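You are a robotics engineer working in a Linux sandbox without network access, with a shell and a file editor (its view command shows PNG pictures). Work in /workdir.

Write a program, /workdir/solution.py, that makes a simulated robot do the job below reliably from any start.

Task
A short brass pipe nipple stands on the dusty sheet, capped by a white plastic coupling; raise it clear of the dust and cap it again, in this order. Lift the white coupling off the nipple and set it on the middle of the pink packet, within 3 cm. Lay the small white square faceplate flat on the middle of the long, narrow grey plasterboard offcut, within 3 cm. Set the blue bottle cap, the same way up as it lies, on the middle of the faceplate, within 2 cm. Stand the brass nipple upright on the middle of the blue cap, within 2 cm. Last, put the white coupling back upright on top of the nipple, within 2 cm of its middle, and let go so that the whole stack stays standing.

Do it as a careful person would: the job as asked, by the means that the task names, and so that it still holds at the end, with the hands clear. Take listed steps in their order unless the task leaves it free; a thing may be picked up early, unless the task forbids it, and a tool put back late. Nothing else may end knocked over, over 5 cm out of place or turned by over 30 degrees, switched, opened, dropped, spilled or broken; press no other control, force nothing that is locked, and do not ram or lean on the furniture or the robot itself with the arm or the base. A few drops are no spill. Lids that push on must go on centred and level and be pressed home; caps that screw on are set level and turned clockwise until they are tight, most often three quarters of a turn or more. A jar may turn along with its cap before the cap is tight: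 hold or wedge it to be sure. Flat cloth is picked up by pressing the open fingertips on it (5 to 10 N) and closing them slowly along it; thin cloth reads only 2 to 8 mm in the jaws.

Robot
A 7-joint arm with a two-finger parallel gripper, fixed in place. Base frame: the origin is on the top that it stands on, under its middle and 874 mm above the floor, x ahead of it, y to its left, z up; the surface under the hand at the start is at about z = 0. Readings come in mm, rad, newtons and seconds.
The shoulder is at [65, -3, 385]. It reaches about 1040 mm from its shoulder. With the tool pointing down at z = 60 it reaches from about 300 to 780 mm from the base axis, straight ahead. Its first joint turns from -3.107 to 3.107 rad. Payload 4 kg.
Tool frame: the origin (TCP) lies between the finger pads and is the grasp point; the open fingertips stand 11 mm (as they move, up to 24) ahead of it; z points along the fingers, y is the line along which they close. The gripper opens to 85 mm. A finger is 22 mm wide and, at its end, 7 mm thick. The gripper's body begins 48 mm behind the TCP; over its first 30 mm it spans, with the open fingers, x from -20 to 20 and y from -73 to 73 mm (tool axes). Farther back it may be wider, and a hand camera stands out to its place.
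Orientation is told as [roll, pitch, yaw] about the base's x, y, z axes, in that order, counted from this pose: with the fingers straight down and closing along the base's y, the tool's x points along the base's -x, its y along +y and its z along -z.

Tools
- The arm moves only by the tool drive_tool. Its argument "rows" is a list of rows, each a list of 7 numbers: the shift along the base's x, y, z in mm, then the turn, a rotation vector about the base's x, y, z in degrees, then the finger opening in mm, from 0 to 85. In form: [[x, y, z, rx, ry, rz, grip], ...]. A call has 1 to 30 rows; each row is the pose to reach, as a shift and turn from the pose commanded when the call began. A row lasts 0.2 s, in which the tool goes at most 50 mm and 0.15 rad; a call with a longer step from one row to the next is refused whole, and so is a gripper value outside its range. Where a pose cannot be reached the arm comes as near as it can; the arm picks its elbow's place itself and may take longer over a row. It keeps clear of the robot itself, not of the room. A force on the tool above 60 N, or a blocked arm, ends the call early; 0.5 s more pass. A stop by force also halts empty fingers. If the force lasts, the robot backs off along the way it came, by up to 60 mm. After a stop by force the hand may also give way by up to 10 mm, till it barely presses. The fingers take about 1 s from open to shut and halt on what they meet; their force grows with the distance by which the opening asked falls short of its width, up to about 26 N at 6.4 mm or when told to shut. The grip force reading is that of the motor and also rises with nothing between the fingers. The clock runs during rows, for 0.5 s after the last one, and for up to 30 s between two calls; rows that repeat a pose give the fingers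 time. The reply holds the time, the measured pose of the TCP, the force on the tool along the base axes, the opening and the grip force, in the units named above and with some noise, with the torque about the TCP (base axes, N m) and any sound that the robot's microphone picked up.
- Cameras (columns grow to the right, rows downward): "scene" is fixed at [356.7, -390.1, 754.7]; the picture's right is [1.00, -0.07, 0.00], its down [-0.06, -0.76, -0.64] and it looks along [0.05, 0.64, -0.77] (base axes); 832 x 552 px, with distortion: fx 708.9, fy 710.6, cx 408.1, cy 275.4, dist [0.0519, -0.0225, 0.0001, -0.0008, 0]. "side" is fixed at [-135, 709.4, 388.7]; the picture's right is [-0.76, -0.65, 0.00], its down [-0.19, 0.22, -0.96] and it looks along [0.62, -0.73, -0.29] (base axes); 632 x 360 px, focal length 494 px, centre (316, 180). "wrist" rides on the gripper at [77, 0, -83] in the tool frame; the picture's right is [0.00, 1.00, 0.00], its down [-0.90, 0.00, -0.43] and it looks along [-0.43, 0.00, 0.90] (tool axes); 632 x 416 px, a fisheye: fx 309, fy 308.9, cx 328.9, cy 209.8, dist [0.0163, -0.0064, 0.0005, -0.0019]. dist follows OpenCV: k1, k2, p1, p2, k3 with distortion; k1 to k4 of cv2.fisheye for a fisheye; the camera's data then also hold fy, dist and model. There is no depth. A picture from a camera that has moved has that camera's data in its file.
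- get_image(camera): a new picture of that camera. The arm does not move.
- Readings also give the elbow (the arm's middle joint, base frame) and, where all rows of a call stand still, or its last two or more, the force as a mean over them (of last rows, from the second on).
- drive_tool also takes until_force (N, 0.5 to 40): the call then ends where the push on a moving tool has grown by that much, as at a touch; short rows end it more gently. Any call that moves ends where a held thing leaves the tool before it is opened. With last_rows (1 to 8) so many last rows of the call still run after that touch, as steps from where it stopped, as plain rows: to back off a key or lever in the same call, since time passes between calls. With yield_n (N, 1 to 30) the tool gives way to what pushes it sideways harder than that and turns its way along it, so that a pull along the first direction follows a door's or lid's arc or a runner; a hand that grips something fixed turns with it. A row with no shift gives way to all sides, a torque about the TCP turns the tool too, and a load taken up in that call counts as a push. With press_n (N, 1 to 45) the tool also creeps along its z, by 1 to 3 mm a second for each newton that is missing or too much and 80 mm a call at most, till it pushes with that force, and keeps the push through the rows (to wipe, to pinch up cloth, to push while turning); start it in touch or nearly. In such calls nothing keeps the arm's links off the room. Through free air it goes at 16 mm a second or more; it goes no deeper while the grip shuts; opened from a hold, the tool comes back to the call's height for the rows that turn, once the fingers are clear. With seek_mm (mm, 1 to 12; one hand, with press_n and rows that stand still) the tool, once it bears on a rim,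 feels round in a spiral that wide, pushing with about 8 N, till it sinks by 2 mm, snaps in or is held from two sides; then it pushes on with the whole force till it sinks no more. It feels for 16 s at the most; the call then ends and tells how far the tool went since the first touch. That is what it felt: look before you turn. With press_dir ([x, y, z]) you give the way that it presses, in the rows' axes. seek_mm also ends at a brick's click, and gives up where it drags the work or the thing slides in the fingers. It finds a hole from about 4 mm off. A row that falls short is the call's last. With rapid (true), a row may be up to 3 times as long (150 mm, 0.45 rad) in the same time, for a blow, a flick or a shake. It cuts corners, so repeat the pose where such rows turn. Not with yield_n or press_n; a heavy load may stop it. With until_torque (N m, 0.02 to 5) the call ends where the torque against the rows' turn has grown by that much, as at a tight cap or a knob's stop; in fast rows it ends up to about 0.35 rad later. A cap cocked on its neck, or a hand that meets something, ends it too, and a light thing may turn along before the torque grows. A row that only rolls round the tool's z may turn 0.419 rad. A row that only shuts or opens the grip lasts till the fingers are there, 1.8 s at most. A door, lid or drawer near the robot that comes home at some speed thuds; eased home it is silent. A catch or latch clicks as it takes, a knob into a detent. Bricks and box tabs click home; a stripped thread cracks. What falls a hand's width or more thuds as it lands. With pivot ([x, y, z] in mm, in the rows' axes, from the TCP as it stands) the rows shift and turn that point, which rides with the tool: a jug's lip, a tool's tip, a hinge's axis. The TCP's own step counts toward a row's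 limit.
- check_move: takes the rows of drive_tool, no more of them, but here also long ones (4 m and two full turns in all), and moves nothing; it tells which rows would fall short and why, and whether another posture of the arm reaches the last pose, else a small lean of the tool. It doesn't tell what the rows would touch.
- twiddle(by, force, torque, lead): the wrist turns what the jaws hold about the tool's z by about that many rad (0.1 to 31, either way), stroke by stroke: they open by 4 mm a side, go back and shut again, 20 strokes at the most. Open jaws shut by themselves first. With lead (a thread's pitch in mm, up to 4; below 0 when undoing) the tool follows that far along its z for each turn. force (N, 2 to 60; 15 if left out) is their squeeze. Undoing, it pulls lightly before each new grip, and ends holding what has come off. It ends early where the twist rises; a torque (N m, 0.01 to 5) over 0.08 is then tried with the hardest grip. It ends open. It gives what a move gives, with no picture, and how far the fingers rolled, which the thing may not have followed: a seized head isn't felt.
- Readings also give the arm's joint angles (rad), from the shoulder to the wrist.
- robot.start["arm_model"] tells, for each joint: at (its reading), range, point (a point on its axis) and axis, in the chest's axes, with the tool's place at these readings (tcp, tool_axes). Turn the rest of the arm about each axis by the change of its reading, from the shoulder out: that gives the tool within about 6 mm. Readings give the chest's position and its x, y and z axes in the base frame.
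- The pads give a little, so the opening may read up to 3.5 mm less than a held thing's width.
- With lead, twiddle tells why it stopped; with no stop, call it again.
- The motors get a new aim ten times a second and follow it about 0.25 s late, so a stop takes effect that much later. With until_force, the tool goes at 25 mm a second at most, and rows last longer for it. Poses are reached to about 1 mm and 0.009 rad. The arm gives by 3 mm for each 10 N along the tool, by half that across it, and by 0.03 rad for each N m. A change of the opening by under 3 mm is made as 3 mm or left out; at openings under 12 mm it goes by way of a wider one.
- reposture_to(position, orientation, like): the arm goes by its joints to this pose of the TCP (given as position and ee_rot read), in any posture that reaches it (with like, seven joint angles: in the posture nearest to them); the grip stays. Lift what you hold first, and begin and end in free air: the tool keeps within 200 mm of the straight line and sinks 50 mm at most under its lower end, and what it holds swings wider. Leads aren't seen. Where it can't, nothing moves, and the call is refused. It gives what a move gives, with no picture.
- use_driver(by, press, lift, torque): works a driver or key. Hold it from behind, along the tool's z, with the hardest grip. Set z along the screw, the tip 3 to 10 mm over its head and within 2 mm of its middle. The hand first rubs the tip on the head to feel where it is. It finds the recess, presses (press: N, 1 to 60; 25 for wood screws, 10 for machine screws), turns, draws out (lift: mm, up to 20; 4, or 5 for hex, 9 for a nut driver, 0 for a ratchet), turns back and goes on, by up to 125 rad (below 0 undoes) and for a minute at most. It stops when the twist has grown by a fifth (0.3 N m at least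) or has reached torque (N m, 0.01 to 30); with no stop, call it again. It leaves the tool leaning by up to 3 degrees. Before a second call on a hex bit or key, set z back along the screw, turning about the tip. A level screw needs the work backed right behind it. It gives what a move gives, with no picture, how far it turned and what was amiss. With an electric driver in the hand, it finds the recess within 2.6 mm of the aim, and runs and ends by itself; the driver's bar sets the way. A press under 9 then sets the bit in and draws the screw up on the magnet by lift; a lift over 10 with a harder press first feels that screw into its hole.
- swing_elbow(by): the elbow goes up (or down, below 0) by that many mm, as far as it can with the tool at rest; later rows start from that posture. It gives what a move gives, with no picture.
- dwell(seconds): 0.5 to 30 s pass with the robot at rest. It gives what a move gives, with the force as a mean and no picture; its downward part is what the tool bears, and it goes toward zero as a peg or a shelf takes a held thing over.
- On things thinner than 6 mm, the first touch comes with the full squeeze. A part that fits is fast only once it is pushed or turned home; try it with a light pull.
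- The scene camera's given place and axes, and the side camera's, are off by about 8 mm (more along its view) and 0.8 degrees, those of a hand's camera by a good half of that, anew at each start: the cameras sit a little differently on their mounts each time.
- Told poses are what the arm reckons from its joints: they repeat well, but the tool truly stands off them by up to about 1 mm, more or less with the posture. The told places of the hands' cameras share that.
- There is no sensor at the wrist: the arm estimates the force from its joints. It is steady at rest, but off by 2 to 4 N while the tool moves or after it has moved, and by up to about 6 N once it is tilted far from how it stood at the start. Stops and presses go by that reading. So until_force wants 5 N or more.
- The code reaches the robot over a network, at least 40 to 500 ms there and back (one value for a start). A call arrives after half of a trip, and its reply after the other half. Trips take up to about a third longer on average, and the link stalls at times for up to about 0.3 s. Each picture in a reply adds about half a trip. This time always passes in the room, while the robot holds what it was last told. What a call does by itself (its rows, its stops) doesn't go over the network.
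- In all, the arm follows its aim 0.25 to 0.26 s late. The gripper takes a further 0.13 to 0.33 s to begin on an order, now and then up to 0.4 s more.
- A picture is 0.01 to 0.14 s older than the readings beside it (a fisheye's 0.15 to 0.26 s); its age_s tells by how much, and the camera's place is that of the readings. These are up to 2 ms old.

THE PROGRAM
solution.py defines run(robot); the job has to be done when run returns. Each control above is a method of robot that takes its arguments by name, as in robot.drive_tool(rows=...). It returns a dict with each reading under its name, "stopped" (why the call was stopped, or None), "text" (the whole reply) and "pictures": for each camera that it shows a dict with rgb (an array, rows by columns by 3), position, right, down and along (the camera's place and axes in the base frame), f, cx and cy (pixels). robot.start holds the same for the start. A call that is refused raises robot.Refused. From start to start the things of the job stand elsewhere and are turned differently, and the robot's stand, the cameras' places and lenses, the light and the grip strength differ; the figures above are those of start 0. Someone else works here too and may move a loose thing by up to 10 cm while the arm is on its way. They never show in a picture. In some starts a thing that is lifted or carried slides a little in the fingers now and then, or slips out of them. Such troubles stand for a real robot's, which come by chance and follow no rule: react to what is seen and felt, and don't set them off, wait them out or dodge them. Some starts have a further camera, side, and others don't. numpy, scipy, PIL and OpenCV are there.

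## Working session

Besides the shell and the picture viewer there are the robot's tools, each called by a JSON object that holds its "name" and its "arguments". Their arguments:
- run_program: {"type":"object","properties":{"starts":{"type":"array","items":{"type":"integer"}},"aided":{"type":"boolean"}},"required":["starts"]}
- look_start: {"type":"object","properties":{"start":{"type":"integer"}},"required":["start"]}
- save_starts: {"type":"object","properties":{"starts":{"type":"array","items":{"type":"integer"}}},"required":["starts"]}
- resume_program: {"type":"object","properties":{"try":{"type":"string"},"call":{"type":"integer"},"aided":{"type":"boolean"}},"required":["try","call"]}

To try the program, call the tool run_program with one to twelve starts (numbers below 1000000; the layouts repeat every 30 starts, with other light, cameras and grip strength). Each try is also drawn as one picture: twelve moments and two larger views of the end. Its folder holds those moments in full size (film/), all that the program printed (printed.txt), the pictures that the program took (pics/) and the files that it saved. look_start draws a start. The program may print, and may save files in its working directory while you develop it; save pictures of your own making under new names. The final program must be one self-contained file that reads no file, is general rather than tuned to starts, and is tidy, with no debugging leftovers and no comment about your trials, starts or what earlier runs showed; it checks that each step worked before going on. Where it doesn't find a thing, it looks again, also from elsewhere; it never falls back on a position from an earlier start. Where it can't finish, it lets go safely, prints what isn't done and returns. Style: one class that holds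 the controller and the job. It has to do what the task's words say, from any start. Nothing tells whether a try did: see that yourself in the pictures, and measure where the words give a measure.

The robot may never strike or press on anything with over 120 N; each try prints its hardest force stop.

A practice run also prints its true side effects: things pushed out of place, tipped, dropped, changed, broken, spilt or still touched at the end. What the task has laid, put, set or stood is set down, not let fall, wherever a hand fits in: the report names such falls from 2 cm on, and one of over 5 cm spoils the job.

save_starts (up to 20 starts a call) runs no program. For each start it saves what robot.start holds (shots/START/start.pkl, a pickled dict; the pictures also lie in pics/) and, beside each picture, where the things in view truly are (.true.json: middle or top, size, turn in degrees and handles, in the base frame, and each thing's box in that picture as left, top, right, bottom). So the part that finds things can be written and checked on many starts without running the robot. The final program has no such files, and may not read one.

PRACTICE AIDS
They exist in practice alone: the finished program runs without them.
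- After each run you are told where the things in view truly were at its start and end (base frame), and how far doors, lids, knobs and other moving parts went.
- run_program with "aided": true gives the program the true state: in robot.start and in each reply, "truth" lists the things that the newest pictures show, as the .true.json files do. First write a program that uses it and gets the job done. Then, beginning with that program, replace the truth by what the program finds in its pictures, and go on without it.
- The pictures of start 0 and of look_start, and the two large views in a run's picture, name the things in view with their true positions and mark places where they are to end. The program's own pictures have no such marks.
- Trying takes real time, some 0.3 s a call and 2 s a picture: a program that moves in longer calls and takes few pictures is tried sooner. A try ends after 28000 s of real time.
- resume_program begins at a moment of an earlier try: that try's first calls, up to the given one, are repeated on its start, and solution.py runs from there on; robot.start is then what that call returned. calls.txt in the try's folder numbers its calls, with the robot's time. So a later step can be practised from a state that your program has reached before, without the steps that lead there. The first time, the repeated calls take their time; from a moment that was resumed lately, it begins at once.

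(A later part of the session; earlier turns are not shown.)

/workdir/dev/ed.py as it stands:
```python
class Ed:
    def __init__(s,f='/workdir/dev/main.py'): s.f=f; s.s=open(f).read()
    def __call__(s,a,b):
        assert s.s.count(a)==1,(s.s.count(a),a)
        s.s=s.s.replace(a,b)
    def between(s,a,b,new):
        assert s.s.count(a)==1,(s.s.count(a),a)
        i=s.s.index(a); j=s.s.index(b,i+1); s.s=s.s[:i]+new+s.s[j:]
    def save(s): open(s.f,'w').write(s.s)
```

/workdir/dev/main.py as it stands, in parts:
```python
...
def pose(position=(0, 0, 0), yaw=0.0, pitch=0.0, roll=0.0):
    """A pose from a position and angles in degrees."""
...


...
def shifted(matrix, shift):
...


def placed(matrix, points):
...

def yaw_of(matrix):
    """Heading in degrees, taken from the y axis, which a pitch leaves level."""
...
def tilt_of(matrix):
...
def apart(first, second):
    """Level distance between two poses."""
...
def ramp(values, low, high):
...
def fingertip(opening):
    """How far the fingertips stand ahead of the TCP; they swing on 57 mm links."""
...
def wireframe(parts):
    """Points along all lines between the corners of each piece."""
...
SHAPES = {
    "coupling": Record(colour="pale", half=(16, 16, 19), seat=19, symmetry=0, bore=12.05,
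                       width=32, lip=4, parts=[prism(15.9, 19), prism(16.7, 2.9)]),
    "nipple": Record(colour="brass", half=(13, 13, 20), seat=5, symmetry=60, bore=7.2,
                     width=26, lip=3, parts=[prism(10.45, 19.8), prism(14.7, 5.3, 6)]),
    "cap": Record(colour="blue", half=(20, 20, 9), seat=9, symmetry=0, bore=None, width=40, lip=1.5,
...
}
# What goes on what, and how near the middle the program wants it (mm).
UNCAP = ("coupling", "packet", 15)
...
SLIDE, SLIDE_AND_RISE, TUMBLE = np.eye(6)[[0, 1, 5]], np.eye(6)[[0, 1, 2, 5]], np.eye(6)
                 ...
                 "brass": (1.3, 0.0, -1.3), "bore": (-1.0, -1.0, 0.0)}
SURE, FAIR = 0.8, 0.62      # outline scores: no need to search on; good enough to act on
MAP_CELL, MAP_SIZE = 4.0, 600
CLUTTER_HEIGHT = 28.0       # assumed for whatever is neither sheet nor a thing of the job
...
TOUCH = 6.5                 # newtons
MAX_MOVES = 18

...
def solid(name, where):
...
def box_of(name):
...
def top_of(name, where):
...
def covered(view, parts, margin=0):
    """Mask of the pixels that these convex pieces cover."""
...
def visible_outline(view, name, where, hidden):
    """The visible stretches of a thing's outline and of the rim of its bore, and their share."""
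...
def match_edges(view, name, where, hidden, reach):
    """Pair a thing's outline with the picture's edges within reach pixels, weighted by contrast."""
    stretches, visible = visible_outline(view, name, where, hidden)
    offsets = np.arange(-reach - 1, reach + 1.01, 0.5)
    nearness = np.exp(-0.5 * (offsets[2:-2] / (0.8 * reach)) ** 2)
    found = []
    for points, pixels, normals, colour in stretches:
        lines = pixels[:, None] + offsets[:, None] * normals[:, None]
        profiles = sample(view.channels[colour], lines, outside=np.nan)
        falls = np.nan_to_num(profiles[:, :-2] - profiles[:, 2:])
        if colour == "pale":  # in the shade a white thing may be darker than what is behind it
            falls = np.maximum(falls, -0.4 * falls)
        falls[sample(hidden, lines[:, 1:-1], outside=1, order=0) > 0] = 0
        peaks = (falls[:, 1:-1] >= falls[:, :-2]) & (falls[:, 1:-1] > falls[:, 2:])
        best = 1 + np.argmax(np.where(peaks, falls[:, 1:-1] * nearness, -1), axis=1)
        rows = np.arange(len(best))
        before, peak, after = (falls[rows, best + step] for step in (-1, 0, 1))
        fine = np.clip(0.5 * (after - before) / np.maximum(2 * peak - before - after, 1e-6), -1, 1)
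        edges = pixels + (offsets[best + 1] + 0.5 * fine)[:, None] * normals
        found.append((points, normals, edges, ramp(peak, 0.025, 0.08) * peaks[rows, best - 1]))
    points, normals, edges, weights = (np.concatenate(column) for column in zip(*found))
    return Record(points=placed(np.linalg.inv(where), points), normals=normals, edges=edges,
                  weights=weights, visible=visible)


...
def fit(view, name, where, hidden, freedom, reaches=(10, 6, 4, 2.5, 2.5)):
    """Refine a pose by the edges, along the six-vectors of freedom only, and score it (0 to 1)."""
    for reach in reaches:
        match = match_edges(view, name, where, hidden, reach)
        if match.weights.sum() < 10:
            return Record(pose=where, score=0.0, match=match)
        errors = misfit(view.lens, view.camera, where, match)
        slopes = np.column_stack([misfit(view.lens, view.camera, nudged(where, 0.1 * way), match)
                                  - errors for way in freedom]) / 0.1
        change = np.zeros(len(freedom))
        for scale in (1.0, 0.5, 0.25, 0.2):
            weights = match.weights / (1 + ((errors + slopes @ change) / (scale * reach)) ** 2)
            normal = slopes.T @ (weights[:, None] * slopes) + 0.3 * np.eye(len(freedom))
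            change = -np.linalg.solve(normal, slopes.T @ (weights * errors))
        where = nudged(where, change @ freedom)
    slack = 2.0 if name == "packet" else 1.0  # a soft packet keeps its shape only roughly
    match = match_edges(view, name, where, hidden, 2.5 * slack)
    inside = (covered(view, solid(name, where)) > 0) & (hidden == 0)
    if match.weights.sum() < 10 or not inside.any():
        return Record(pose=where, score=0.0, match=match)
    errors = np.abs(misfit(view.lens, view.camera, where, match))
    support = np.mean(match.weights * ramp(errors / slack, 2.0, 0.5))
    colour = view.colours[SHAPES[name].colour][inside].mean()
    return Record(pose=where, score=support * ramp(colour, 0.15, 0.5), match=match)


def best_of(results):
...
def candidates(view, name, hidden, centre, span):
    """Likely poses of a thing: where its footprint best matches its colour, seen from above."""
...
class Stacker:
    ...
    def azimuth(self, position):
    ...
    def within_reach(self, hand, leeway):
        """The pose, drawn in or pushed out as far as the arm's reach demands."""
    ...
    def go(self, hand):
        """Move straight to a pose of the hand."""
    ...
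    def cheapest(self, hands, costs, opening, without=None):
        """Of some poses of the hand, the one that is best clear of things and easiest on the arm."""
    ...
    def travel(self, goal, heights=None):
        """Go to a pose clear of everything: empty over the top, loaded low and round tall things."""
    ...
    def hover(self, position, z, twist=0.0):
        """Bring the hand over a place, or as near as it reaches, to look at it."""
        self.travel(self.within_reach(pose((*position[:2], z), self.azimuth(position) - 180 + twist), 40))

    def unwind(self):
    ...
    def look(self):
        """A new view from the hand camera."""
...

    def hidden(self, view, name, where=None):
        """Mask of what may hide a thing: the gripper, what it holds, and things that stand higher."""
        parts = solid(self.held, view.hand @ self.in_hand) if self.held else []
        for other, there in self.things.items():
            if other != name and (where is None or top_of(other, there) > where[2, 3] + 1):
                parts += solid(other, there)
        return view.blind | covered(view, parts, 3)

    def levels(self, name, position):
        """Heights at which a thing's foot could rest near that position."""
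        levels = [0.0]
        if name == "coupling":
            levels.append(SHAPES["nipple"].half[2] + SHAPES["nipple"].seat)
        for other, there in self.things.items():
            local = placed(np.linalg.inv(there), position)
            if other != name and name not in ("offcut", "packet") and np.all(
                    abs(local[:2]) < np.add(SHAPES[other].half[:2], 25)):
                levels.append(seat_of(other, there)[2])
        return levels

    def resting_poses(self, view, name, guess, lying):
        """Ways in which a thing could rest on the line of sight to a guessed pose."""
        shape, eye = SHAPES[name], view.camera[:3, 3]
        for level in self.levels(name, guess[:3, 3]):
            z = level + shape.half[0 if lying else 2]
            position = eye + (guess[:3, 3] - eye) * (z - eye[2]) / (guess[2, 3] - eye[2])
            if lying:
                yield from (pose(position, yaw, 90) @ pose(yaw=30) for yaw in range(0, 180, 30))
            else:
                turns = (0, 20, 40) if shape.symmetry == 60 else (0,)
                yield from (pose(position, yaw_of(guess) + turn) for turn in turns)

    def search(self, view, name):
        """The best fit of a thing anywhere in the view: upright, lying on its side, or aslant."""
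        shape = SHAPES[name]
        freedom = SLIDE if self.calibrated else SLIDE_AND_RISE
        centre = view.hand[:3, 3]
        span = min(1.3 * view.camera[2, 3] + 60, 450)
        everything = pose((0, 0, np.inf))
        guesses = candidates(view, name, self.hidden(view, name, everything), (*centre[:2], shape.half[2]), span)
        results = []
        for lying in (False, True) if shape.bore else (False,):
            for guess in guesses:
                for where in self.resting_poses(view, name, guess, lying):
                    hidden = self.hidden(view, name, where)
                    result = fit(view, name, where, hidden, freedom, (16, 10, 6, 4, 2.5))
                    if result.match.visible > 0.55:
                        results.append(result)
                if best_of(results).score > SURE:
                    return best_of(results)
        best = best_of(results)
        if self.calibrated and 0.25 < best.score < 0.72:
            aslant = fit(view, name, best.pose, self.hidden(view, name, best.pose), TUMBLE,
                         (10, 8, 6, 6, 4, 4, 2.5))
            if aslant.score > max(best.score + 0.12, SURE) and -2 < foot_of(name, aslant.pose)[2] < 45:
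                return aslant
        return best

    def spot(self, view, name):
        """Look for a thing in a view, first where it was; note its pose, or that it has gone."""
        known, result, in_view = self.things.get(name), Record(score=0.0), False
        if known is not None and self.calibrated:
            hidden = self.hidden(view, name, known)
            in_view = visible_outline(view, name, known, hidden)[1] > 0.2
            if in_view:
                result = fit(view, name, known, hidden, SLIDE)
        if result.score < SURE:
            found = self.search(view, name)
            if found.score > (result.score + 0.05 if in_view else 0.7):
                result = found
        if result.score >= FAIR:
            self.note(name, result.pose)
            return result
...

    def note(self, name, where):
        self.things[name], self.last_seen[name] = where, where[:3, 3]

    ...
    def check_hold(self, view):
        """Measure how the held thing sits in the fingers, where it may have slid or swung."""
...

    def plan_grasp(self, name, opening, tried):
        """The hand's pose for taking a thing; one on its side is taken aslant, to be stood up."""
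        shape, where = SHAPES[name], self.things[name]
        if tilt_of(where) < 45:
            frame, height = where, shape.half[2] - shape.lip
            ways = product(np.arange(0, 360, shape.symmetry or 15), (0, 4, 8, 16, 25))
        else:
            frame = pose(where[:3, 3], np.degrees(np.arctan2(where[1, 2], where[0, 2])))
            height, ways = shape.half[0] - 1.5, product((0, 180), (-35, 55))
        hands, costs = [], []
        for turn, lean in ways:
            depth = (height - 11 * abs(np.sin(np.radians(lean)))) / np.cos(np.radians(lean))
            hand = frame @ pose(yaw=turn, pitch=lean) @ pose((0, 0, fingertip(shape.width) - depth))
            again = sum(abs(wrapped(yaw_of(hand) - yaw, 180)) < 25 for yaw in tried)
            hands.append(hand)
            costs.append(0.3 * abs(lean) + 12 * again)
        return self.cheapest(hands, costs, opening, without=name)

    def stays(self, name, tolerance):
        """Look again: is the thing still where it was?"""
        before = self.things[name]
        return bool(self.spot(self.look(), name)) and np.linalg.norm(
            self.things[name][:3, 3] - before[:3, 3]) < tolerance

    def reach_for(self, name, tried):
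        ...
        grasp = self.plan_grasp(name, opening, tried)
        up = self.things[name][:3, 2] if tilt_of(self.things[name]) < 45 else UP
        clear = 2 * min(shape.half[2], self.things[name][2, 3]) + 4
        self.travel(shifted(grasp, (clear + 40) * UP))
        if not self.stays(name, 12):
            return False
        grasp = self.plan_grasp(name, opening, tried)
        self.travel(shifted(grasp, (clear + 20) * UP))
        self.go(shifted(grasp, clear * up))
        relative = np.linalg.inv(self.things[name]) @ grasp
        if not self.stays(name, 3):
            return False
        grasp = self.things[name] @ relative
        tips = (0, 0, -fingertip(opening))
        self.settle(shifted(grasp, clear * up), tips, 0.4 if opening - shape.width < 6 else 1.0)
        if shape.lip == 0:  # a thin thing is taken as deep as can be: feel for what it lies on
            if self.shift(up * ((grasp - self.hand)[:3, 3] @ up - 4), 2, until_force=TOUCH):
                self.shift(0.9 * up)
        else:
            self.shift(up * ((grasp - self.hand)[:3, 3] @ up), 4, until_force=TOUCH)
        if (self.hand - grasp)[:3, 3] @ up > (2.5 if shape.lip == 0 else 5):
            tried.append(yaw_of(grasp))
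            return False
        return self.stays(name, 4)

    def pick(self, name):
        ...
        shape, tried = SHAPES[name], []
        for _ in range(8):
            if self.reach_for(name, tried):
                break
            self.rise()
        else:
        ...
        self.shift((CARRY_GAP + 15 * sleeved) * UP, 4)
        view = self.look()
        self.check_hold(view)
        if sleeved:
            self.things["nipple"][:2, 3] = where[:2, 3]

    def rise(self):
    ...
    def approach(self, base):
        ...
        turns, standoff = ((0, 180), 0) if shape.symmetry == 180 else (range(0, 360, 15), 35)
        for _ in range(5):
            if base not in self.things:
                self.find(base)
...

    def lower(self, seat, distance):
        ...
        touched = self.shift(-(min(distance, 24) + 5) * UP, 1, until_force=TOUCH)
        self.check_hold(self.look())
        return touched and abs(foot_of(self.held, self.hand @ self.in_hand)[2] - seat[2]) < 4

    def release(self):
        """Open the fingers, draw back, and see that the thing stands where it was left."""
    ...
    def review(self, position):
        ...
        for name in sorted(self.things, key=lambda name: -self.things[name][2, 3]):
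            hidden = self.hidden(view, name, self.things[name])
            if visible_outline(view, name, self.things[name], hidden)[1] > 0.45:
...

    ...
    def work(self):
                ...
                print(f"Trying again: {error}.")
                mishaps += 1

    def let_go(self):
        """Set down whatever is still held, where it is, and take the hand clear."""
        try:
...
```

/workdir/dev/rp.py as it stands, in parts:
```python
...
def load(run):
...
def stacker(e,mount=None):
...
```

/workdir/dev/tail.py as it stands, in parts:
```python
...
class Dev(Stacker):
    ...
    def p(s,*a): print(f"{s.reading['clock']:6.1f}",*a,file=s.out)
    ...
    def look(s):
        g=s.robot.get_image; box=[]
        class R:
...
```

View /workdir/dev/m.jpg

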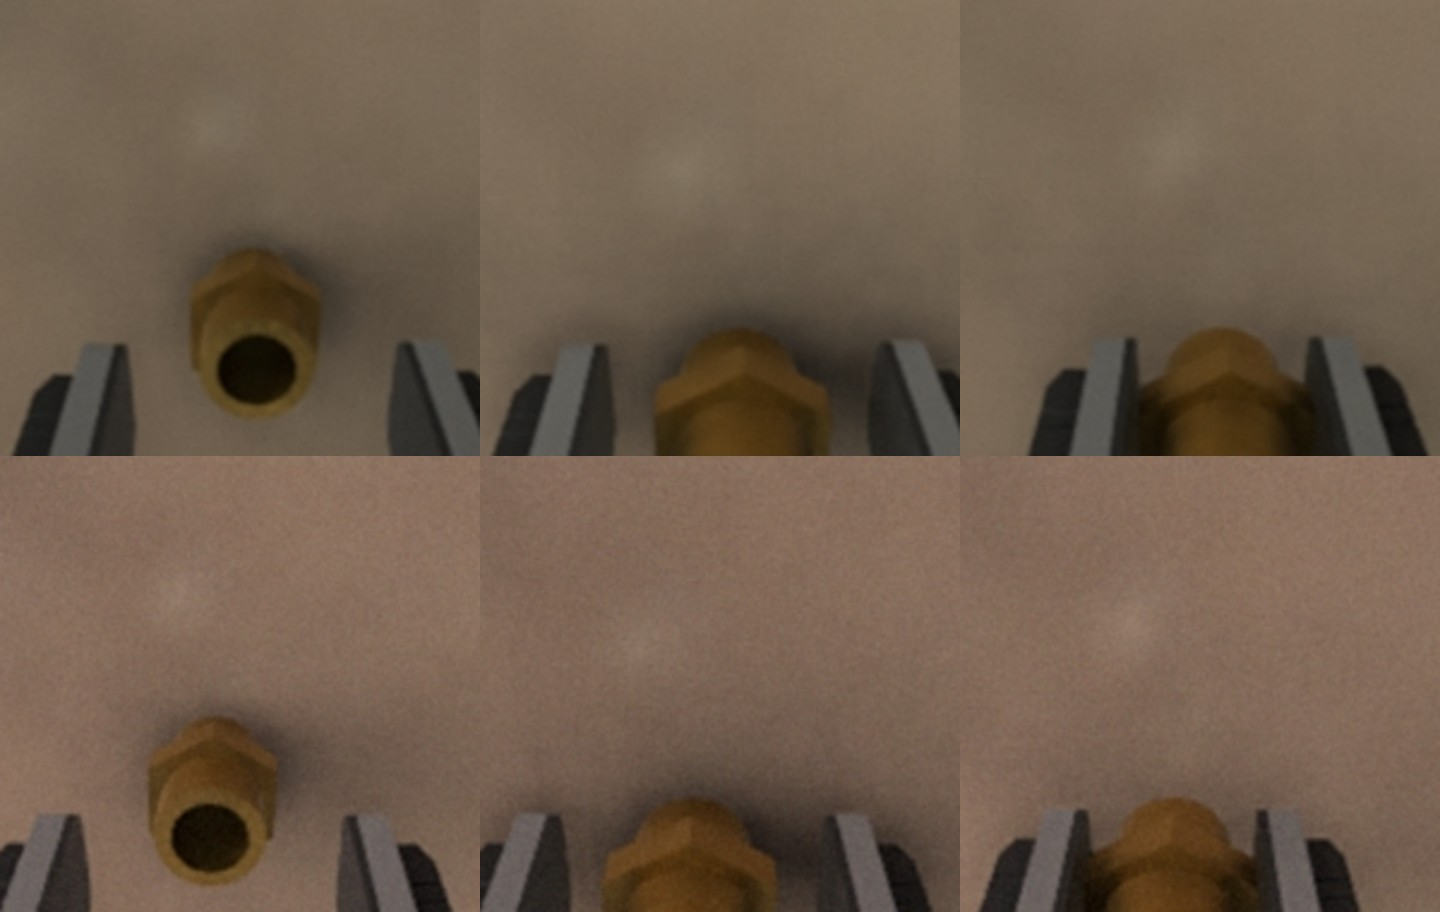

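```bash
cd /workdir/dev && cp main.py main_v1.py && python3 - <<'EOF'
from ed import Ed
rep=Ed()
# scoring: bore only a bonus
rep('''        found.append((points, normals, edges, ramp(peak, 0.025, 0.08) * peaks[rows, best - 1]))
    points, normals, edges, weights = (np.concatenate(column) for column in zip(*found))
    return Record(points=placed(np.linalg.inv(where), points), normals=normals, edges=edges,
                  weights=weights, visible=visible)
''','''        weights = ramp(peak, 0.025, 0.08) * peaks[rows, best - 1]
        found.append((points, normals, edges, weights, np.full(len(rows), colour != "bore")))
    points, normals, edges, weights, outer = (np.concatenate(column) for column in zip(*found))
    return Record(points=placed(np.linalg.inv(where), points), normals=normals, edges=edges,
                  weights=weights, outer=outer, visible=visible)
''')
rep('''    support = np.mean(match.weights * ramp(errors / slack, 2.0, 0.5))
''','''    support = match.weights * ramp(errors / slack, 2.0, 0.5)
    without_bore = support[match.outer].sum() / max(match.outer.sum(), 10)  # its rim may be faint
''')
rep("    return Record(pose=where, score=support * ramp(colour, 0.15, 0.5), match=match)",
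"    score = max(support.mean(), without_bore - 0.12) * ramp(colour, 0.15, 0.5)\n    return Record(pose=where, score=score, match=match)")
rep.between("    def hidden(self","    def levels(",'''    def hidden(self, view, name, z):
        """Mask of what may hide a thing at that height: the gripper, its load, and higher things."""
        parts = solid(self.held, view.hand @ self.in_hand) if self.held else []
        for other, there in self.things.items():
            if other != name and top_of(other, there) > z + 1:
                parts += solid(other, there)
        return view.blind | covered(view, parts, 3)

    def intrudes(self, name, where):
        """Would a thing at that pose reach into one of the flat things?"""
        points = placed(where, wireframe([box_of(name) * (0.9 if name in FLAT else 0.7)]))
        return any(np.all(abs(placed(np.linalg.inv(there), points)) < np.subtract(SHAPES[other].half, 2),
                          axis=1).any()
                   for other, there in self.things.items() if other != name and other in FLAT)

''')
rep('''# What goes on what''','''FLAT = ("faceplate", "offcut", "packet")
# What goes on what''')
rep("pose(position, yaw, 90) @ pose(yaw=30) for yaw","pose(position, yaw, 90) for yaw")
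rep.between("    def search(self","    def note(",'''    def search(self, view, name):
        """The best fit of a thing anywhere in the view: upright, lying on its side, or aslant."""
        shape = SHAPES[name]
        freedom = SLIDE if self.calibrated else SLIDE_AND_RISE
        centre, span = (*view.hand[:2, 3], shape.half[2]), min(1.3 * view.camera[2, 3] + 60, 450)
        guesses = candidates(view, name, self.hidden(view, name, np.inf), centre, span)
        best = likest = Record(score=0.0)
        for lying, guess in product((False, True) if shape.bore else (False,), guesses):
            for where in self.resting_poses(view, name, guess, lying):
                result = fit(view, name, where, self.hidden(view, name, where[2, 3]), freedom, WIDE_REACH)
                if result.match.visible > 0.5:
                    likest = best_of([likest, result])
                    if not (self.calibrated and self.intrudes(name, result.pose)):
                        best = best_of([best, result])
            if best.score > SURE:
                return best
        if self.calibrated and best.score < 0.72 and likest.score > 0.25:
            hidden = self.hidden(view, name, likest.pose[2, 3] + 10)
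            aslant = fit(view, name, likest.pose, hidden, TUMBLE, (10, 8, 6, 6, 4, 4, 2.5))
            if aslant.score > max(best.score + 0.12, SURE) and 0 < aslant.pose[2, 3] < 65:
                return aslant
        return best

    def track(self, view, name):
        """The best fit of a thing near where it was, or None if that place is out of sight."""
        known = self.things[name]
        hidden = self.hidden(view, name, known[2, 3])
        if visible_outline(view, name, known, hidden)[1] < 0.2:
            return None
        freedom = SLIDE if tilt_of(known) < 2 or abs(tilt_of(known) - 90) < 0.1 else TUMBLE
        starts = [known, known @ pose(yaw=30)] if name == "nipple" else [known]
        result = best_of(fit(view, name, start, hidden, freedom) for start in starts)
        if result.score < SURE:
            wider = fit(view, name, known, hidden, freedom, (24, *WIDE_REACH))
            if wider.score > result.score + 0.1:
                return wider
        return result

    def spot(self, view, name):
        """Look for a thing in a view, first where it was; note its pose, or that it has gone."""
        tracked = self.track(view, name) if name in self.things and self.calibrated else None
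        result, needed = tracked or Record(score=0.0), FAIR
        if tracked and apart(tracked.pose, self.things[name]) < 2:
            needed = FAINT
        if result.score < SURE:
            found = self.search(view, name)
            if found.score > (max(result.score + 0.05, FAIR) if tracked else 0.7):
                result = found
        if result.score >= needed:
            self.note(name, result.pose)
            return result
        if tracked:
            del self.things[name]
        return None

''')
rep('''SURE, FAIR = 0.8, 0.62      # outline scores: no need to search on; good enough to act on
''','''WIDE_REACH = (16, 10, 6, 4, 2.5)
SURE, FAIR, FAINT = 0.8, 0.62, 0.45  # scores: search no more; act on it; it is still where it was
''')
rep("hidden = self.hidden(view, name, self.things[name])","hidden = self.hidden(view, name, self.things[name][2, 3])")
rep('''        self.travel(self.within_reach(pose((*position[:2], z), self.azimuth(position) - 180 + twist), 40))
''','''        hand = pose((*position[:2], z), self.azimuth(position) - 180 + twist)
        self.travel(self.within_reach(hand @ pose((70 if self.held else 0, 0, 0)), 40))
''')
rep.between("    def plan_grasp(","    def stays(",'''    def plan_grasp(self, name, opening, tried):
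        """The hand's pose for taking a thing; one on its side is taken aslant, to be stood up."""
        shape, where = SHAPES[name], self.things[name]
        if tilt_of(where) < 45:
            frame, deepest = where, shape.half[2] - shape.lip
            turns = np.arange(0, 360, shape.symmetry or 15) + (30 if name == "nipple" else 0)
            ways = product(turns, (0, 4, 8, 16, 25), (deepest, 0) if shape.lip else (deepest,))
        else:
            frame = pose(where[:3, 3], np.degrees(np.arctan2(where[1, 2], where[0, 2])))
            deepest = shape.half[0] - 2.5
            ways = product((0, 180), (-35, 55), (deepest,))
        hands, costs = [], []
        for turn, lean, below_middle in ways:
            depth = (below_middle - 11 * abs(np.sin(np.radians(lean)))) / np.cos(np.radians(lean))
            hand = frame @ pose(yaw=turn, pitch=lean) @ pose((0, 0, fingertip(shape.width) - depth))
            again = sum(abs(hand[:3, 1] @ old[:3, 1]) > 0.9 and hand[:3, 2] @ old[:3, 2] > 0.8
                        and abs((hand - old)[2, 3]) < 7 for old in tried)
            hands.append(hand)
            costs.append(0.3 * abs(lean) + 0.4 * (deepest - below_middle) + 12 * again)
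        return self.cheapest(hands, costs, opening, without=name)

''')
rep('''        self.go(shifted(grasp, clear * up))
        relative = np.linalg.inv(self.things[name]) @ grasp
        if not self.stays(name, 3):
            return False
        grasp = self.things[name] @ relative
''','''        self.go(shifted(grasp, clear * up))
        tried.append(grasp)
        before = self.things[name]
        if not self.stays(name, 3):
            return False
        grasp = shifted(grasp, (self.things[name] - before)[:3, 3])
''')
rep('''        if (self.hand - grasp)[:3, 3] @ up > (2.5 if shape.lip == 0 else 5):
            tried.append(yaw_of(grasp))
            return False
        return self.stays(name, 4)
''','''        return (self.hand - grasp)[:3, 3] @ up < (5 if shape.lip else 2.5) and self.stays(name, 4)
''')
rep('''        for _ in range(8):
            if self.reach_for''','''        for _ in range(5):
            if self.reach_for''')
rep('''        view = self.look()
        self.check_hold(view)
        if sleeved:
            self.things["nipple"][:2, 3] = where[:2, 3]
''','''        self.check_hold(self.look())
        if sleeved:
            self.note("nipple", pose((*where[:2, 3], self.things["nipple"][2, 3])))
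''')
rep('''                mishaps += 1
''','''                mishaps += 1
                if mishaps > MAX_MISHAPS:
                    raise LookupError("too much went wrong in a row") from error
''')
rep("MAX_MOVES = 18","MAX_MOVES, MAX_MISHAPS = 24, 5")
rep.save()
t=Ed('/workdir/dev/tail.py')
t("        g=s.robot.get_image; box=[]","        if len(s.log)>130: raise LookupError('dev cap on looks')\n        g=s.robot.get_image; box=[]")
t.save()
EOF
cat > t7.py <<'EOF'
"""replay every spot/hold of dev runs with the present code"""
from rp import *
import re,time
from multiprocessing import Pool
def one(d):
    L=load(d); lines=open(d+'/out.txt').read().split('\n'); out=[]; started=False; cache={}
    for l in lines:
        if '# pick' in l: started=True
        m=re.search(r'(spot|hold) (\d+) (\w+)',l)
        if not m or not started: continue
        n=int(m[2]); name=m[3]
        if n>int(sys.argv[2]): break
        if n not in cache: cache={n:stacker(L[n])}
        s,v=cache[n]; t=L[n]['truth'].get(name); t0=time.time()
        old=re.search(r'score ([\d.]+)',l); old=float(old[1]) if old else 0
        if m[1]=='spot':
            r=s.spot(v,name); w,sc=(r.pose,r.score) if r else (None,0)
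        else:
            try: s.check_hold(v); w=v.hand@s.in_hand; sc=M.fit(v,name,w,v.blind,M.SLIDE,()).score
            except RuntimeError: w,sc=None,0
        e=w[:3,3]-t['centre'] if t and w is not None else np.zeros(3)
        out.append((d.split('/')[-1],n,m[1],name,old,sc,e,M.tilt_of(w) if w is not None else -1,t['tilt'] if t else None,time.time()-t0))
    return out
if __name__=='__main__':
    runs=sorted(sum([glob.glob(f'/workdir/runs/{p}*') for p in sys.argv[1].split(',')],[]))
    with Pool(2) as p: R=sum(p.map(one,runs,1),[])
    for k in sorted({(r[2],r[3]) for r in R}):
        sc=[r[5] for r in R if (r[2],r[3])==k]; print(k,len(sc),np.round(np.percentile(sc,[0,2,10,50]),2))
    for r in R:
        if r[5]<0.7 or abs(r[6]).max()>2.6 or (r[8] is not None and abs(r[7]-r[8])>5): print(*r[:4],f'old {r[4]:.2f} new {r[5]:.2f}',r[6].round(1),f'tilt {r[7]:.0f}/{r[8]} {r[9]:.1f}s')
EOF
timeout 560 python3 t7.py 008,009 60
```

```text
('hold', 'cap') 67 [0.91 0.92 0.96 0.99]
('hold', 'coupling') 115 [0.64 0.67 0.73 0.87]
('hold', 'faceplate') 68 [0.79 0.82 0.88 0.94]
('hold', 'nipple') 61 [0.9  0.92 0.92 0.96]
('spot', 'cap') 137 [0.75 0.87 0.94 0.98]
('spot', 'coupling') 157 [0.   0.08 0.79 0.9 ]
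('spot', 'faceplate') 152 [0.   0.85 0.92 0.99]
('spot', 'nipple') 131 [0.75 0.78 0.84 0.96]
('spot', 'offcut') 75 [0.   0.75 0.91 0.99]
('spot', 'packet') 62 [0.89 0.89 0.9  0.93]
008_start0 13 hold coupling old 0.68 new 0.68 [ 0.3 -0.4  0.4] tilt 0/1 0.1s
008_start2 16 spot faceplate old 0.00 new 0.00 [0. 0. 0.] tilt -1/0 0.1s
008_start21 12 hold coupling old 0.70 new 0.70 [-0.4  0.9  0.5] tilt 0/0 0.1s
008_start21 42 spot offcut old 0.87 new 0.78 [-3.3  0.2  0.3] tilt 0/0 0.1s
008_start21 48 spot offcut old 0.83 new 0.77 [-3.2 -0.   0.3] tilt 0/0 0.1s
008_start21 54 spot offcut old 0.88 new 0.74 [-3.2  0.   0.3] tilt 0/0 0.1s
008_start21 60 spot offcut old 0.84 new 0.78 [-3.5 -0.1  0.3] tilt 0/0 0.1s
009_start0 13 hold coupling old 0.64 new 0.64 [ 0.3 -0.7 -0.2] tilt 0/0 0.1s
009_start10 46 spot coupling old 0.65 new 0.67 [1.4 0.4 1. ] tilt 90/90 1.5s
009_start10 47 spot coupling old 0.00 new 0.00 [0. 0. 0.] tilt -1/90 0.9s
009_start10 50 spot coupling old 0.65 new 0.65 [1.7 0.5 1. ] tilt 90/90 1.2s
009_start10 51 spot coupling old 0.00 new 0.00 [0. 0. 0.] tilt -1/90 0.9s
009_start10 54 spot coupling old 0.63 new 0.64 [1.2 0.4 1. ] tilt 90/90 1.6s
009_start10 55 spot coupling old 0.00 new 0.00 [0. 0. 0.] tilt -1/90 0.9s
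009_start10 58 spot coupling old 0.65 new 0.68 [1.5 0.4 1. ] tilt 90/90 1.6s
009_start10 59 spot coupling old 0.00 new 0.00 [0. 0. 0.] tilt -1/90 1.1s
009_start12 37 spot nipple old 0.78 new 0.87 [-0.9 -1.4 -9.5] tilt 0/0 0.0s
009_start21 13 hold coupling old 0.69 new 0.69 [-1.  -0.3 -0.5] tilt 0/0 0.1s
009_start4 11 spot offcut old 0.97 new 0.97 [-6.4 -1.   0.2] tilt 0/0 0.0s
009_start4 22 hold coupling old 0.67 new 0.67 [ 0.2  0.1 -0.2] tilt 0/0 0.1s
009_start4 23 hold coupling old 0.68 new 0.68 [-0.  -0.1 -0.6] tilt 0/0 0.1s
009_start4 24 hold coupling old 0.65 new 0.65 [-0.2  0.3 -0.2] tilt 0/0 0.1s
009_start4 31 spot offcut old 0.00 new 0.00 [0. 0. 0.] tilt -1/0 0.1s
```

```bash
cd /workdir && wc -l dev/main.py && sed -n 1,330p dev/main.py
```

```text
1132 dev/main.py
"""Uncap a brass nipple, stack offcut, faceplate, bottle cap and nipple, and cap it again.

Everything is found with the hand camera, by fitting each thing's outline to the picture's edges.
Poses are 4x4 matrices in the base frame (mm). A thing's frame lies at its middle with z up. The
hand's frame lies at the TCP with z up the fingers, y along their closing and the camera at -x.
"""
from itertools import combinations, product
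from types import SimpleNamespace as Record

import cv2
import numpy as np
from scipy.ndimage import map_coordinates
from scipy.optimize import least_squares
from scipy.spatial.transform import Rotation


# ---------------------------------------------------------------------------------- geometry

def pose(position=(0, 0, 0), yaw=0.0, pitch=0.0, roll=0.0):
    """A pose from a position and angles in degrees."""
    matrix = np.eye(4)
    matrix[:3, :3] = Rotation.from_euler("xyz", [roll, pitch, yaw], degrees=True).as_matrix()
    matrix[:3, 3] = position
    return matrix


def nudged(matrix, change):
    """The pose shifted by change[:3] and turned on the spot by change[3:] (degrees)."""
    result = shifted(matrix, change[:3])
    result[:3, :3] = cv2.Rodrigues(np.radians(change[3:]))[0] @ matrix[:3, :3]
    return result


def shifted(matrix, shift):
    result = matrix.copy()
    result[:3, 3] += shift
    return result


def placed(matrix, points):
    return np.asarray(points) @ matrix[:3, :3].T + matrix[:3, 3]


def yaw_of(matrix):
    """Heading in degrees, taken from the y axis, which a pitch leaves level."""
    return np.degrees(np.arctan2(-matrix[0, 1], matrix[1, 1]))


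def tilt_of(matrix):
    return np.degrees(np.arccos(np.clip(matrix[2, 2], -1, 1)))


def apart(first, second):
    """Level distance between two poses."""
    return np.linalg.norm(first[:2, 3] - second[:2, 3])


def wrapped(angle, period=360.0):
    return (angle + period / 2) % period - period / 2


def ramp(values, low, high):
    return np.clip((values - low) / (high - low), 0, 1)


def ring(radius, z, corners=48):
    angle = np.arange(corners) * 2 * np.pi / corners
    return np.column_stack([radius * np.cos(angle), radius * np.sin(angle), np.full(corners, z)])


def prism(radius, half_height, corners=48):
    return np.vstack([ring(radius, -half_height, corners), ring(radius, half_height, corners)])


def oblong(half_x, half_y, z, rounding=0.0):
    points = placed(pose(yaw=11.25), ring(rounding, z, 16))
    signs = np.repeat([[1, 1], [-1, 1], [-1, -1], [1, -1]], 4, axis=0)
    points[:, :2] += signs * [half_x - rounding, half_y - rounding]
    return points


def block(xs, ys, zs):
    return np.array(list(product(xs, ys, zs)), float)


def fingertip(opening):
    """How far the fingertips stand ahead of the TCP; they swing on 57 mm links."""
    return np.sqrt(57.15 ** 2 - (opening / 2 - 5.6) ** 2) - 32.7


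def gripper_parts(opening):
    """Convex pieces that enclose the fingers and the palm, in the hand's frame."""
    inner, tip = opening / 2, -fingertip(opening)
    side = [block((-11, 11), (inner, inner + 7.5), (tip, tip + 38)),
            np.vstack([block((-11, 11), (inner + 7, inner + 11), (tip + 6,)),
                       block((-14, 14), (inner + 6, inner + 22), (tip + 44,))]),
            np.vstack([block((-18, 18), (inner + 3, inner + 30), (tip + 40,)),
                       block((-20, 20), (10, min(73, inner + 58)), (62,))])]
    return side + [part * [1, -1, 1] for part in side] + [block((-20, 20), (-45, 45), (50, 78))]


def wireframe(parts):
    """Points along all lines between the corners of each piece."""
    return np.vstack([np.linspace(a, b, int(np.linalg.norm(b - a) / 10) + 2)
                      for part in parts for a, b in combinations(part, 2)])


# ---------------------------------------------------------------------------------- the job

# half: half sizes of the upright thing. seat: height over its middle at which it bears another.
# symmetry: turn in degrees after which it looks the same (0: round). bore: radius of its hole.
# width: what the jaws read on it. lip: how far over its foot the fingertips hold it.
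SHAPES = {
    "coupling": Record(colour="pale", half=(16, 16, 19), seat=19, symmetry=0, bore=12.05,
                       width=32, lip=4, parts=[prism(15.9, 19), prism(16.7, 2.9)]),
    "nipple": Record(colour="brass", half=(13, 13, 20), seat=5, symmetry=60, bore=7.2,
                     width=26, lip=3, parts=[prism(10.45, 19.8), prism(14.7, 5.3, 6)]),
    "cap": Record(colour="blue", half=(20, 20, 9), seat=9, symmetry=0, bore=None, width=40, lip=1.5,
                  parts=[np.vstack([ring(20.15, -9), ring(20.15, 7), ring(18.9, 9)])]),
    "faceplate": Record(colour="pale", half=(41, 41, 4.5), seat=4.5, symmetry=90, bore=None,
                        width=82, lip=0,
                        parts=[np.vstack([oblong(41.1, 41.1, -3.2, 3.5), oblong(40.9, 40.9, 2.1, 3.5)])]),
    "offcut": Record(colour="pale", half=(80, 35, 6.25), seat=6.25, symmetry=180, bore=None,
                     parts=[np.vstack([oblong(80, 35, -5.2), oblong(80, 35, 5.5)])]),
    "packet": Record(colour="pink", half=(75, 30, 10), seat=10, symmetry=180, bore=None,
                     parts=[np.vstack([oblong(75.2, 28.7, -0.7), oblong(55, 23, 6.5)])]),
}
FLAT = ("faceplate", "offcut", "packet")
# What goes on what, and how near the middle the program wants it (mm).
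UNCAP = ("coupling", "packet", 15)
STACK = [("faceplate", "offcut", 15), ("cap", "faceplate", 12), ("nipple", "cap", 9),
         ("coupling", "nipple", 5)]

PANEL_TOP = 8.5             # over the faceplate's middle; its raised panel hides the cap's foot
WRIST_PARTS = [block((-100, -55), (-22, 22), (62, 110)), block((-40, 55), (-42, 42), (80, 140)),
               block((-85, 48), (-48, 48), (140, 200))]
UP = np.array([0.0, 0.0, 1.0])
SLIDE, SLIDE_AND_RISE, TUMBLE = np.eye(6)[[0, 1, 5]], np.eye(6)[[0, 1, 2, 5]], np.eye(6)
EDGE_CHANNELS = {"pale": (0.15, 0.25, 0.6), "pink": (1.0, -2.0, 1.0), "blue": (-1.3, 0.0, 1.0),
                 "brass": (1.3, 0.0, -1.3), "bore": (-1.0, -1.0, 0.0)}
WIDE_REACH = (16, 10, 6, 4, 2.5)
SURE, FAIR, FAINT = 0.8, 0.62, 0.45  # scores: search no more; act on it; it is still where it was
MAP_CELL, MAP_SIZE = 4.0, 600
CLUTTER_HEIGHT = 28.0       # assumed for whatever is neither sheet nor a thing of the job
CARRY_GAP = 16.0            # things are carried low, so that a slip does no harm
TOUCH = 6.5                 # newtons
MAX_MOVES, MAX_MISHAPS = 24, 5


def foot_of(name, where):
    return placed(where, (0, 0, -SHAPES[name].half[2]))


def seat_of(name, where):
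    return placed(where, (0, 0, SHAPES[name].seat))


def solid(name, where):
    return [placed(where, part) for part in SHAPES[name].parts]


def box_of(name):
    return block(*[(-half, half) for half in SHAPES[name].half])


def top_of(name, where):
    return placed(where, box_of(name))[:, 2].max()


# ---------------------------------------------------------------------------------- pictures

def read_colours(rgb):
    """The picture relative to the brown sheet's colour, and each pixel's likeness to each class."""
    smooth = cv2.GaussianBlur(rgb.astype(np.float32), (0, 0), 0.7) + 8
    logs = np.log(cv2.GaussianBlur(smooth, (0, 0), 0.8))
    red, blue = logs[..., 0] - logs[..., 1], logs[..., 2] - logs[..., 1]
    brown = (red - blue > 0.17) & (red - blue < 0.55) & (red > 0.03) & (blue < -0.04)
    sheet = np.median(logs[brown] if brown.any() else logs.reshape(-1, 3), axis=0)
    logs = logs - sheet
    red, blue, light = logs[..., 0] - logs[..., 1], logs[..., 2] - logs[..., 1], logs[..., 1]
    return smooth / np.exp(sheet), {
        "pale": ramp(blue - red, 0.08, 0.16) * ramp(blue - red, 0.55, 0.4)
        * ramp(red + blue, 0.3, 0.15) * ramp(light, -0.15, 0.1),
        "pink": ramp(red + blue, 0.2, 0.35) * ramp(red, -0.02, 0.06),
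        "blue": ramp(blue - red, 0.4, 0.55),
        "brass": ramp(red - blue, 0.15, 0.35),
        "sheet": ramp(np.hypot(red, blue), 0.16, 0.1) * ramp(light, 0.42, 0.3)}


def project(lens, camera, points):
    """Pixels (column, row) of points, for a camera at that pose."""
    x, y, z = np.moveaxis((points - camera[:3, 3]) @ camera[:3, :3], -1, 0)
    k = lens.get("dist", np.zeros(5))
    radius = np.maximum(np.hypot(x, y), 1e-9)
    angle = np.minimum(np.arctan2(radius, z), 1.5)
    if lens.get("model") == "fisheye":
        s = angle ** 2
        gain = angle * (1 + s * (k[0] + s * (k[1] + s * (k[2] + s * k[3])))) / radius
    else:
        s = np.minimum(np.tan(angle) ** 2, 2)
        gain = np.tan(angle) * (1 + s * (k[0] + s * (k[1] + s * k[4]))) / radius
    return np.stack([lens["cx"] + lens["f"] * gain * x,
                     lens["cy"] + lens.get("fy", lens["f"]) * gain * y], axis=-1)


def silhouette(view, corners):
    """Points, some 2.5 pixels apart, round the outline of a convex piece."""
    rays = corners - view.camera[:3, 3]
    ahead = rays.mean(axis=0) / np.linalg.norm(rays.mean(axis=0))
    across = np.linalg.svd(ahead[None])[2][1:]
    flat = view.lens["f"] * (rays @ across.T) / np.maximum(rays @ ahead, 1)[:, None]
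    order = cv2.convexHull(flat.astype(np.float32), returnPoints=False)[:, 0]
    order = np.append(order, order[0])
    length = np.append(0, np.cumsum(np.linalg.norm(np.diff(flat[order], axis=0), axis=1)))
    steps = np.linspace(0, length[-1], int(np.clip(length[-1] / 2.5, 24, 240)), endpoint=False)
    return np.column_stack([np.interp(steps, length, corners[order, axis]) for axis in range(3)])


def covered(view, parts, margin=0):
    """Mask of the pixels that these convex pieces cover."""
    mask = np.zeros(view.rgb.shape[:2], np.uint8)
    for part in parts:
        if (part.mean(axis=0) - view.camera[:3, 3]) @ view.camera[:3, 2] > 0:
            pixels = project(view.lens, view.camera, silhouette(view, part))
            cv2.fillPoly(mask, [np.round(pixels * 8).astype(np.int32)], 1, shift=3)
    return cv2.dilate(mask, np.ones((2 * margin + 1,) * 2, np.uint8))


def sample(image, pixels, outside=0.0, order=1):
    return map_coordinates(image, [pixels[..., 1], pixels[..., 0]], order=order, cval=outside)


def visible_outline(view, name, where, hidden):
    """The visible stretches of a thing's outline and of the rim of its bore, and their share."""
    shape, parts = SHAPES[name], solid(name, where)
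    if name == "cap" and view.faceplate is not None and apart(where, view.faceplate) < 25:
        parts[0][:, 2] = np.maximum(parts[0][:, 2], view.faceplate[2, 3] + PANEL_TOP)
    loops = [(silhouette(view, part), shape.colour) for part in parts]
    outlines = [project(view.lens, view.camera, loop).astype(np.float32) for loop, _ in loops]
    eye = placed(np.linalg.inv(where), view.camera[:3, 3])
    if shape.bore and abs(eye[2]) - shape.half[2] > 0.4 * np.hypot(eye[0], eye[1]):
        loops.append((placed(where, ring(shape.bore, np.sign(eye[2]) * shape.half[2])), "bore"))
    stretches, total = [], 0
    for index, (loop, colour) in enumerate(loops):
        pixels = project(view.lens, view.camera, loop)
        tangents = np.roll(pixels, -1, axis=0) - np.roll(pixels, 1, axis=0)
        normals = tangents[:, ::-1] * [1, -1] / (np.linalg.norm(tangents, axis=1)[:, None] + 1e-9)
        normals *= np.sign(np.sum(normals * (pixels - pixels.mean(axis=0))))
        free = np.ones(len(loop), bool)
        for other, outline in enumerate(outlines):
            if other != index and colour != "bore":
                free &= [cv2.pointPolygonTest(outline, tuple(pixel), False) < 0 for pixel in pixels]
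        total += free.sum()
        free &= sample(hidden, pixels, outside=1, order=0) == 0
        stretches.append((loop[free], pixels[free], normals[free], colour))
    return stretches, sum(len(stretch[0]) for stretch in stretches) / max(total, 1)


def match_edges(view, name, where, hidden, reach):
    """Pair a thing's outline with the picture's edges within reach pixels, weighted by contrast."""
    stretches, visible = visible_outline(view, name, where, hidden)
    offsets = np.arange(-reach - 1, reach + 1.01, 0.5)
    nearness = np.exp(-0.5 * (offsets[2:-2] / (0.8 * reach)) ** 2)
    found = []
    for points, pixels, normals, colour in stretches:
        lines = pixels[:, None] + offsets[:, None] * normals[:, None]
        profiles = sample(view.channels[colour], lines, outside=np.nan)
        falls = np.nan_to_num(profiles[:, :-2] - profiles[:, 2:])
        if colour == "pale":  # in the shade a white thing may be darker than what is behind it
            falls = np.maximum(falls, -0.4 * falls)
        falls[sample(hidden, lines[:, 1:-1], outside=1, order=0) > 0] = 0
        peaks = (falls[:, 1:-1] >= falls[:, :-2]) & (falls[:, 1:-1] > falls[:, 2:])
        best = 1 + np.argmax(np.where(peaks, falls[:, 1:-1] * nearness, -1), axis=1)
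        rows = np.arange(len(best))
        before, peak, after = (falls[rows, best + step] for step in (-1, 0, 1))
        fine = np.clip(0.5 * (after - before) / np.maximum(2 * peak - before - after, 1e-6), -1, 1)
        edges = pixels + (offsets[best + 1] + 0.5 * fine)[:, None] * normals
        weights = ramp(peak, 0.025, 0.08) * peaks[rows, best - 1]
        found.append((points, normals, edges, weights, np.full(len(rows), colour != "bore")))
    points, normals, edges, weights, outer = (np.concatenate(column) for column in zip(*found))
    return Record(points=placed(np.linalg.inv(where), points), normals=normals, edges=edges,
                  weights=weights, outer=outer, visible=visible)


def misfit(lens, camera, where, match):
    """Signed distances in pixels from the matched edges to the outline."""
    pixels = project(lens, camera, placed(where, match.points))
    return np.sum((pixels - match.edges) * match.normals, axis=1)


def fit(view, name, where, hidden, freedom, reaches=(10, 6, 4, 2.5, 2.5)):
    """Refine a pose by the edges, along the six-vectors of freedom only, and score it (0 to 1)."""
    for reach in reaches:
        match = match_edges(view, name, where, hidden, reach)
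        if match.weights.sum() < 10:
            return Record(pose=where, score=0.0, match=match)
        errors = misfit(view.lens, view.camera, where, match)
        slopes = np.column_stack([misfit(view.lens, view.camera, nudged(where, 0.1 * way), match)
                                  - errors for way in freedom]) / 0.1
        change = np.zeros(len(freedom))
        for scale in (1.0, 0.5, 0.25, 0.2):
            weights = match.weights / (1 + ((errors + slopes @ change) / (scale * reach)) ** 2)
            normal = slopes.T @ (weights[:, None] * slopes) + 0.3 * np.eye(len(freedom))
            change = -np.linalg.solve(normal, slopes.T @ (weights * errors))
        where = nudged(where, change @ freedom)
    slack = 2.0 if name == "packet" else 1.0  # a soft packet keeps its shape only roughly
    match = match_edges(view, name, where, hidden, 2.5 * slack)
    inside = (covered(view, solid(name, where)) > 0) & (hidden == 0)
    if match.weights.sum() < 10 or not inside.any():
        return Record(pose=where, score=0.0, match=match)
    errors = np.abs(misfit(view.lens, view.camera, where, match))
    support = match.weights * ramp(errors / slack, 2.0, 0.5)
    without_bore = support[match.outer].sum() / max(match.outer.sum(), 10)  # its rim may be faint
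    colour = view.colours[SHAPES[name].colour][inside].mean()
    score = max(support.mean(), without_bore - 0.12) * ramp(colour, 0.15, 0.5)
    return Record(pose=where, score=score, match=match)


def best_of(results):
    return max(results, key=lambda result: result.score, default=Record(score=0.0))


def candidates(view, name, hidden, centre, span):
    """Likely poses of a thing: where its footprint best matches its colour, seen from above."""
    shape = SHAPES[name]
    angular = shape.symmetry > 60
    cell = 3.0 if angular else 2.0
    axis = np.arange(-span, span + cell, cell)
    x, y = np.meshgrid(centre[0] + axis, centre[1] + axis)
    pixels = project(view.lens, view.camera, np.dstack([x, y, np.full_like(x, centre[2])]))
```

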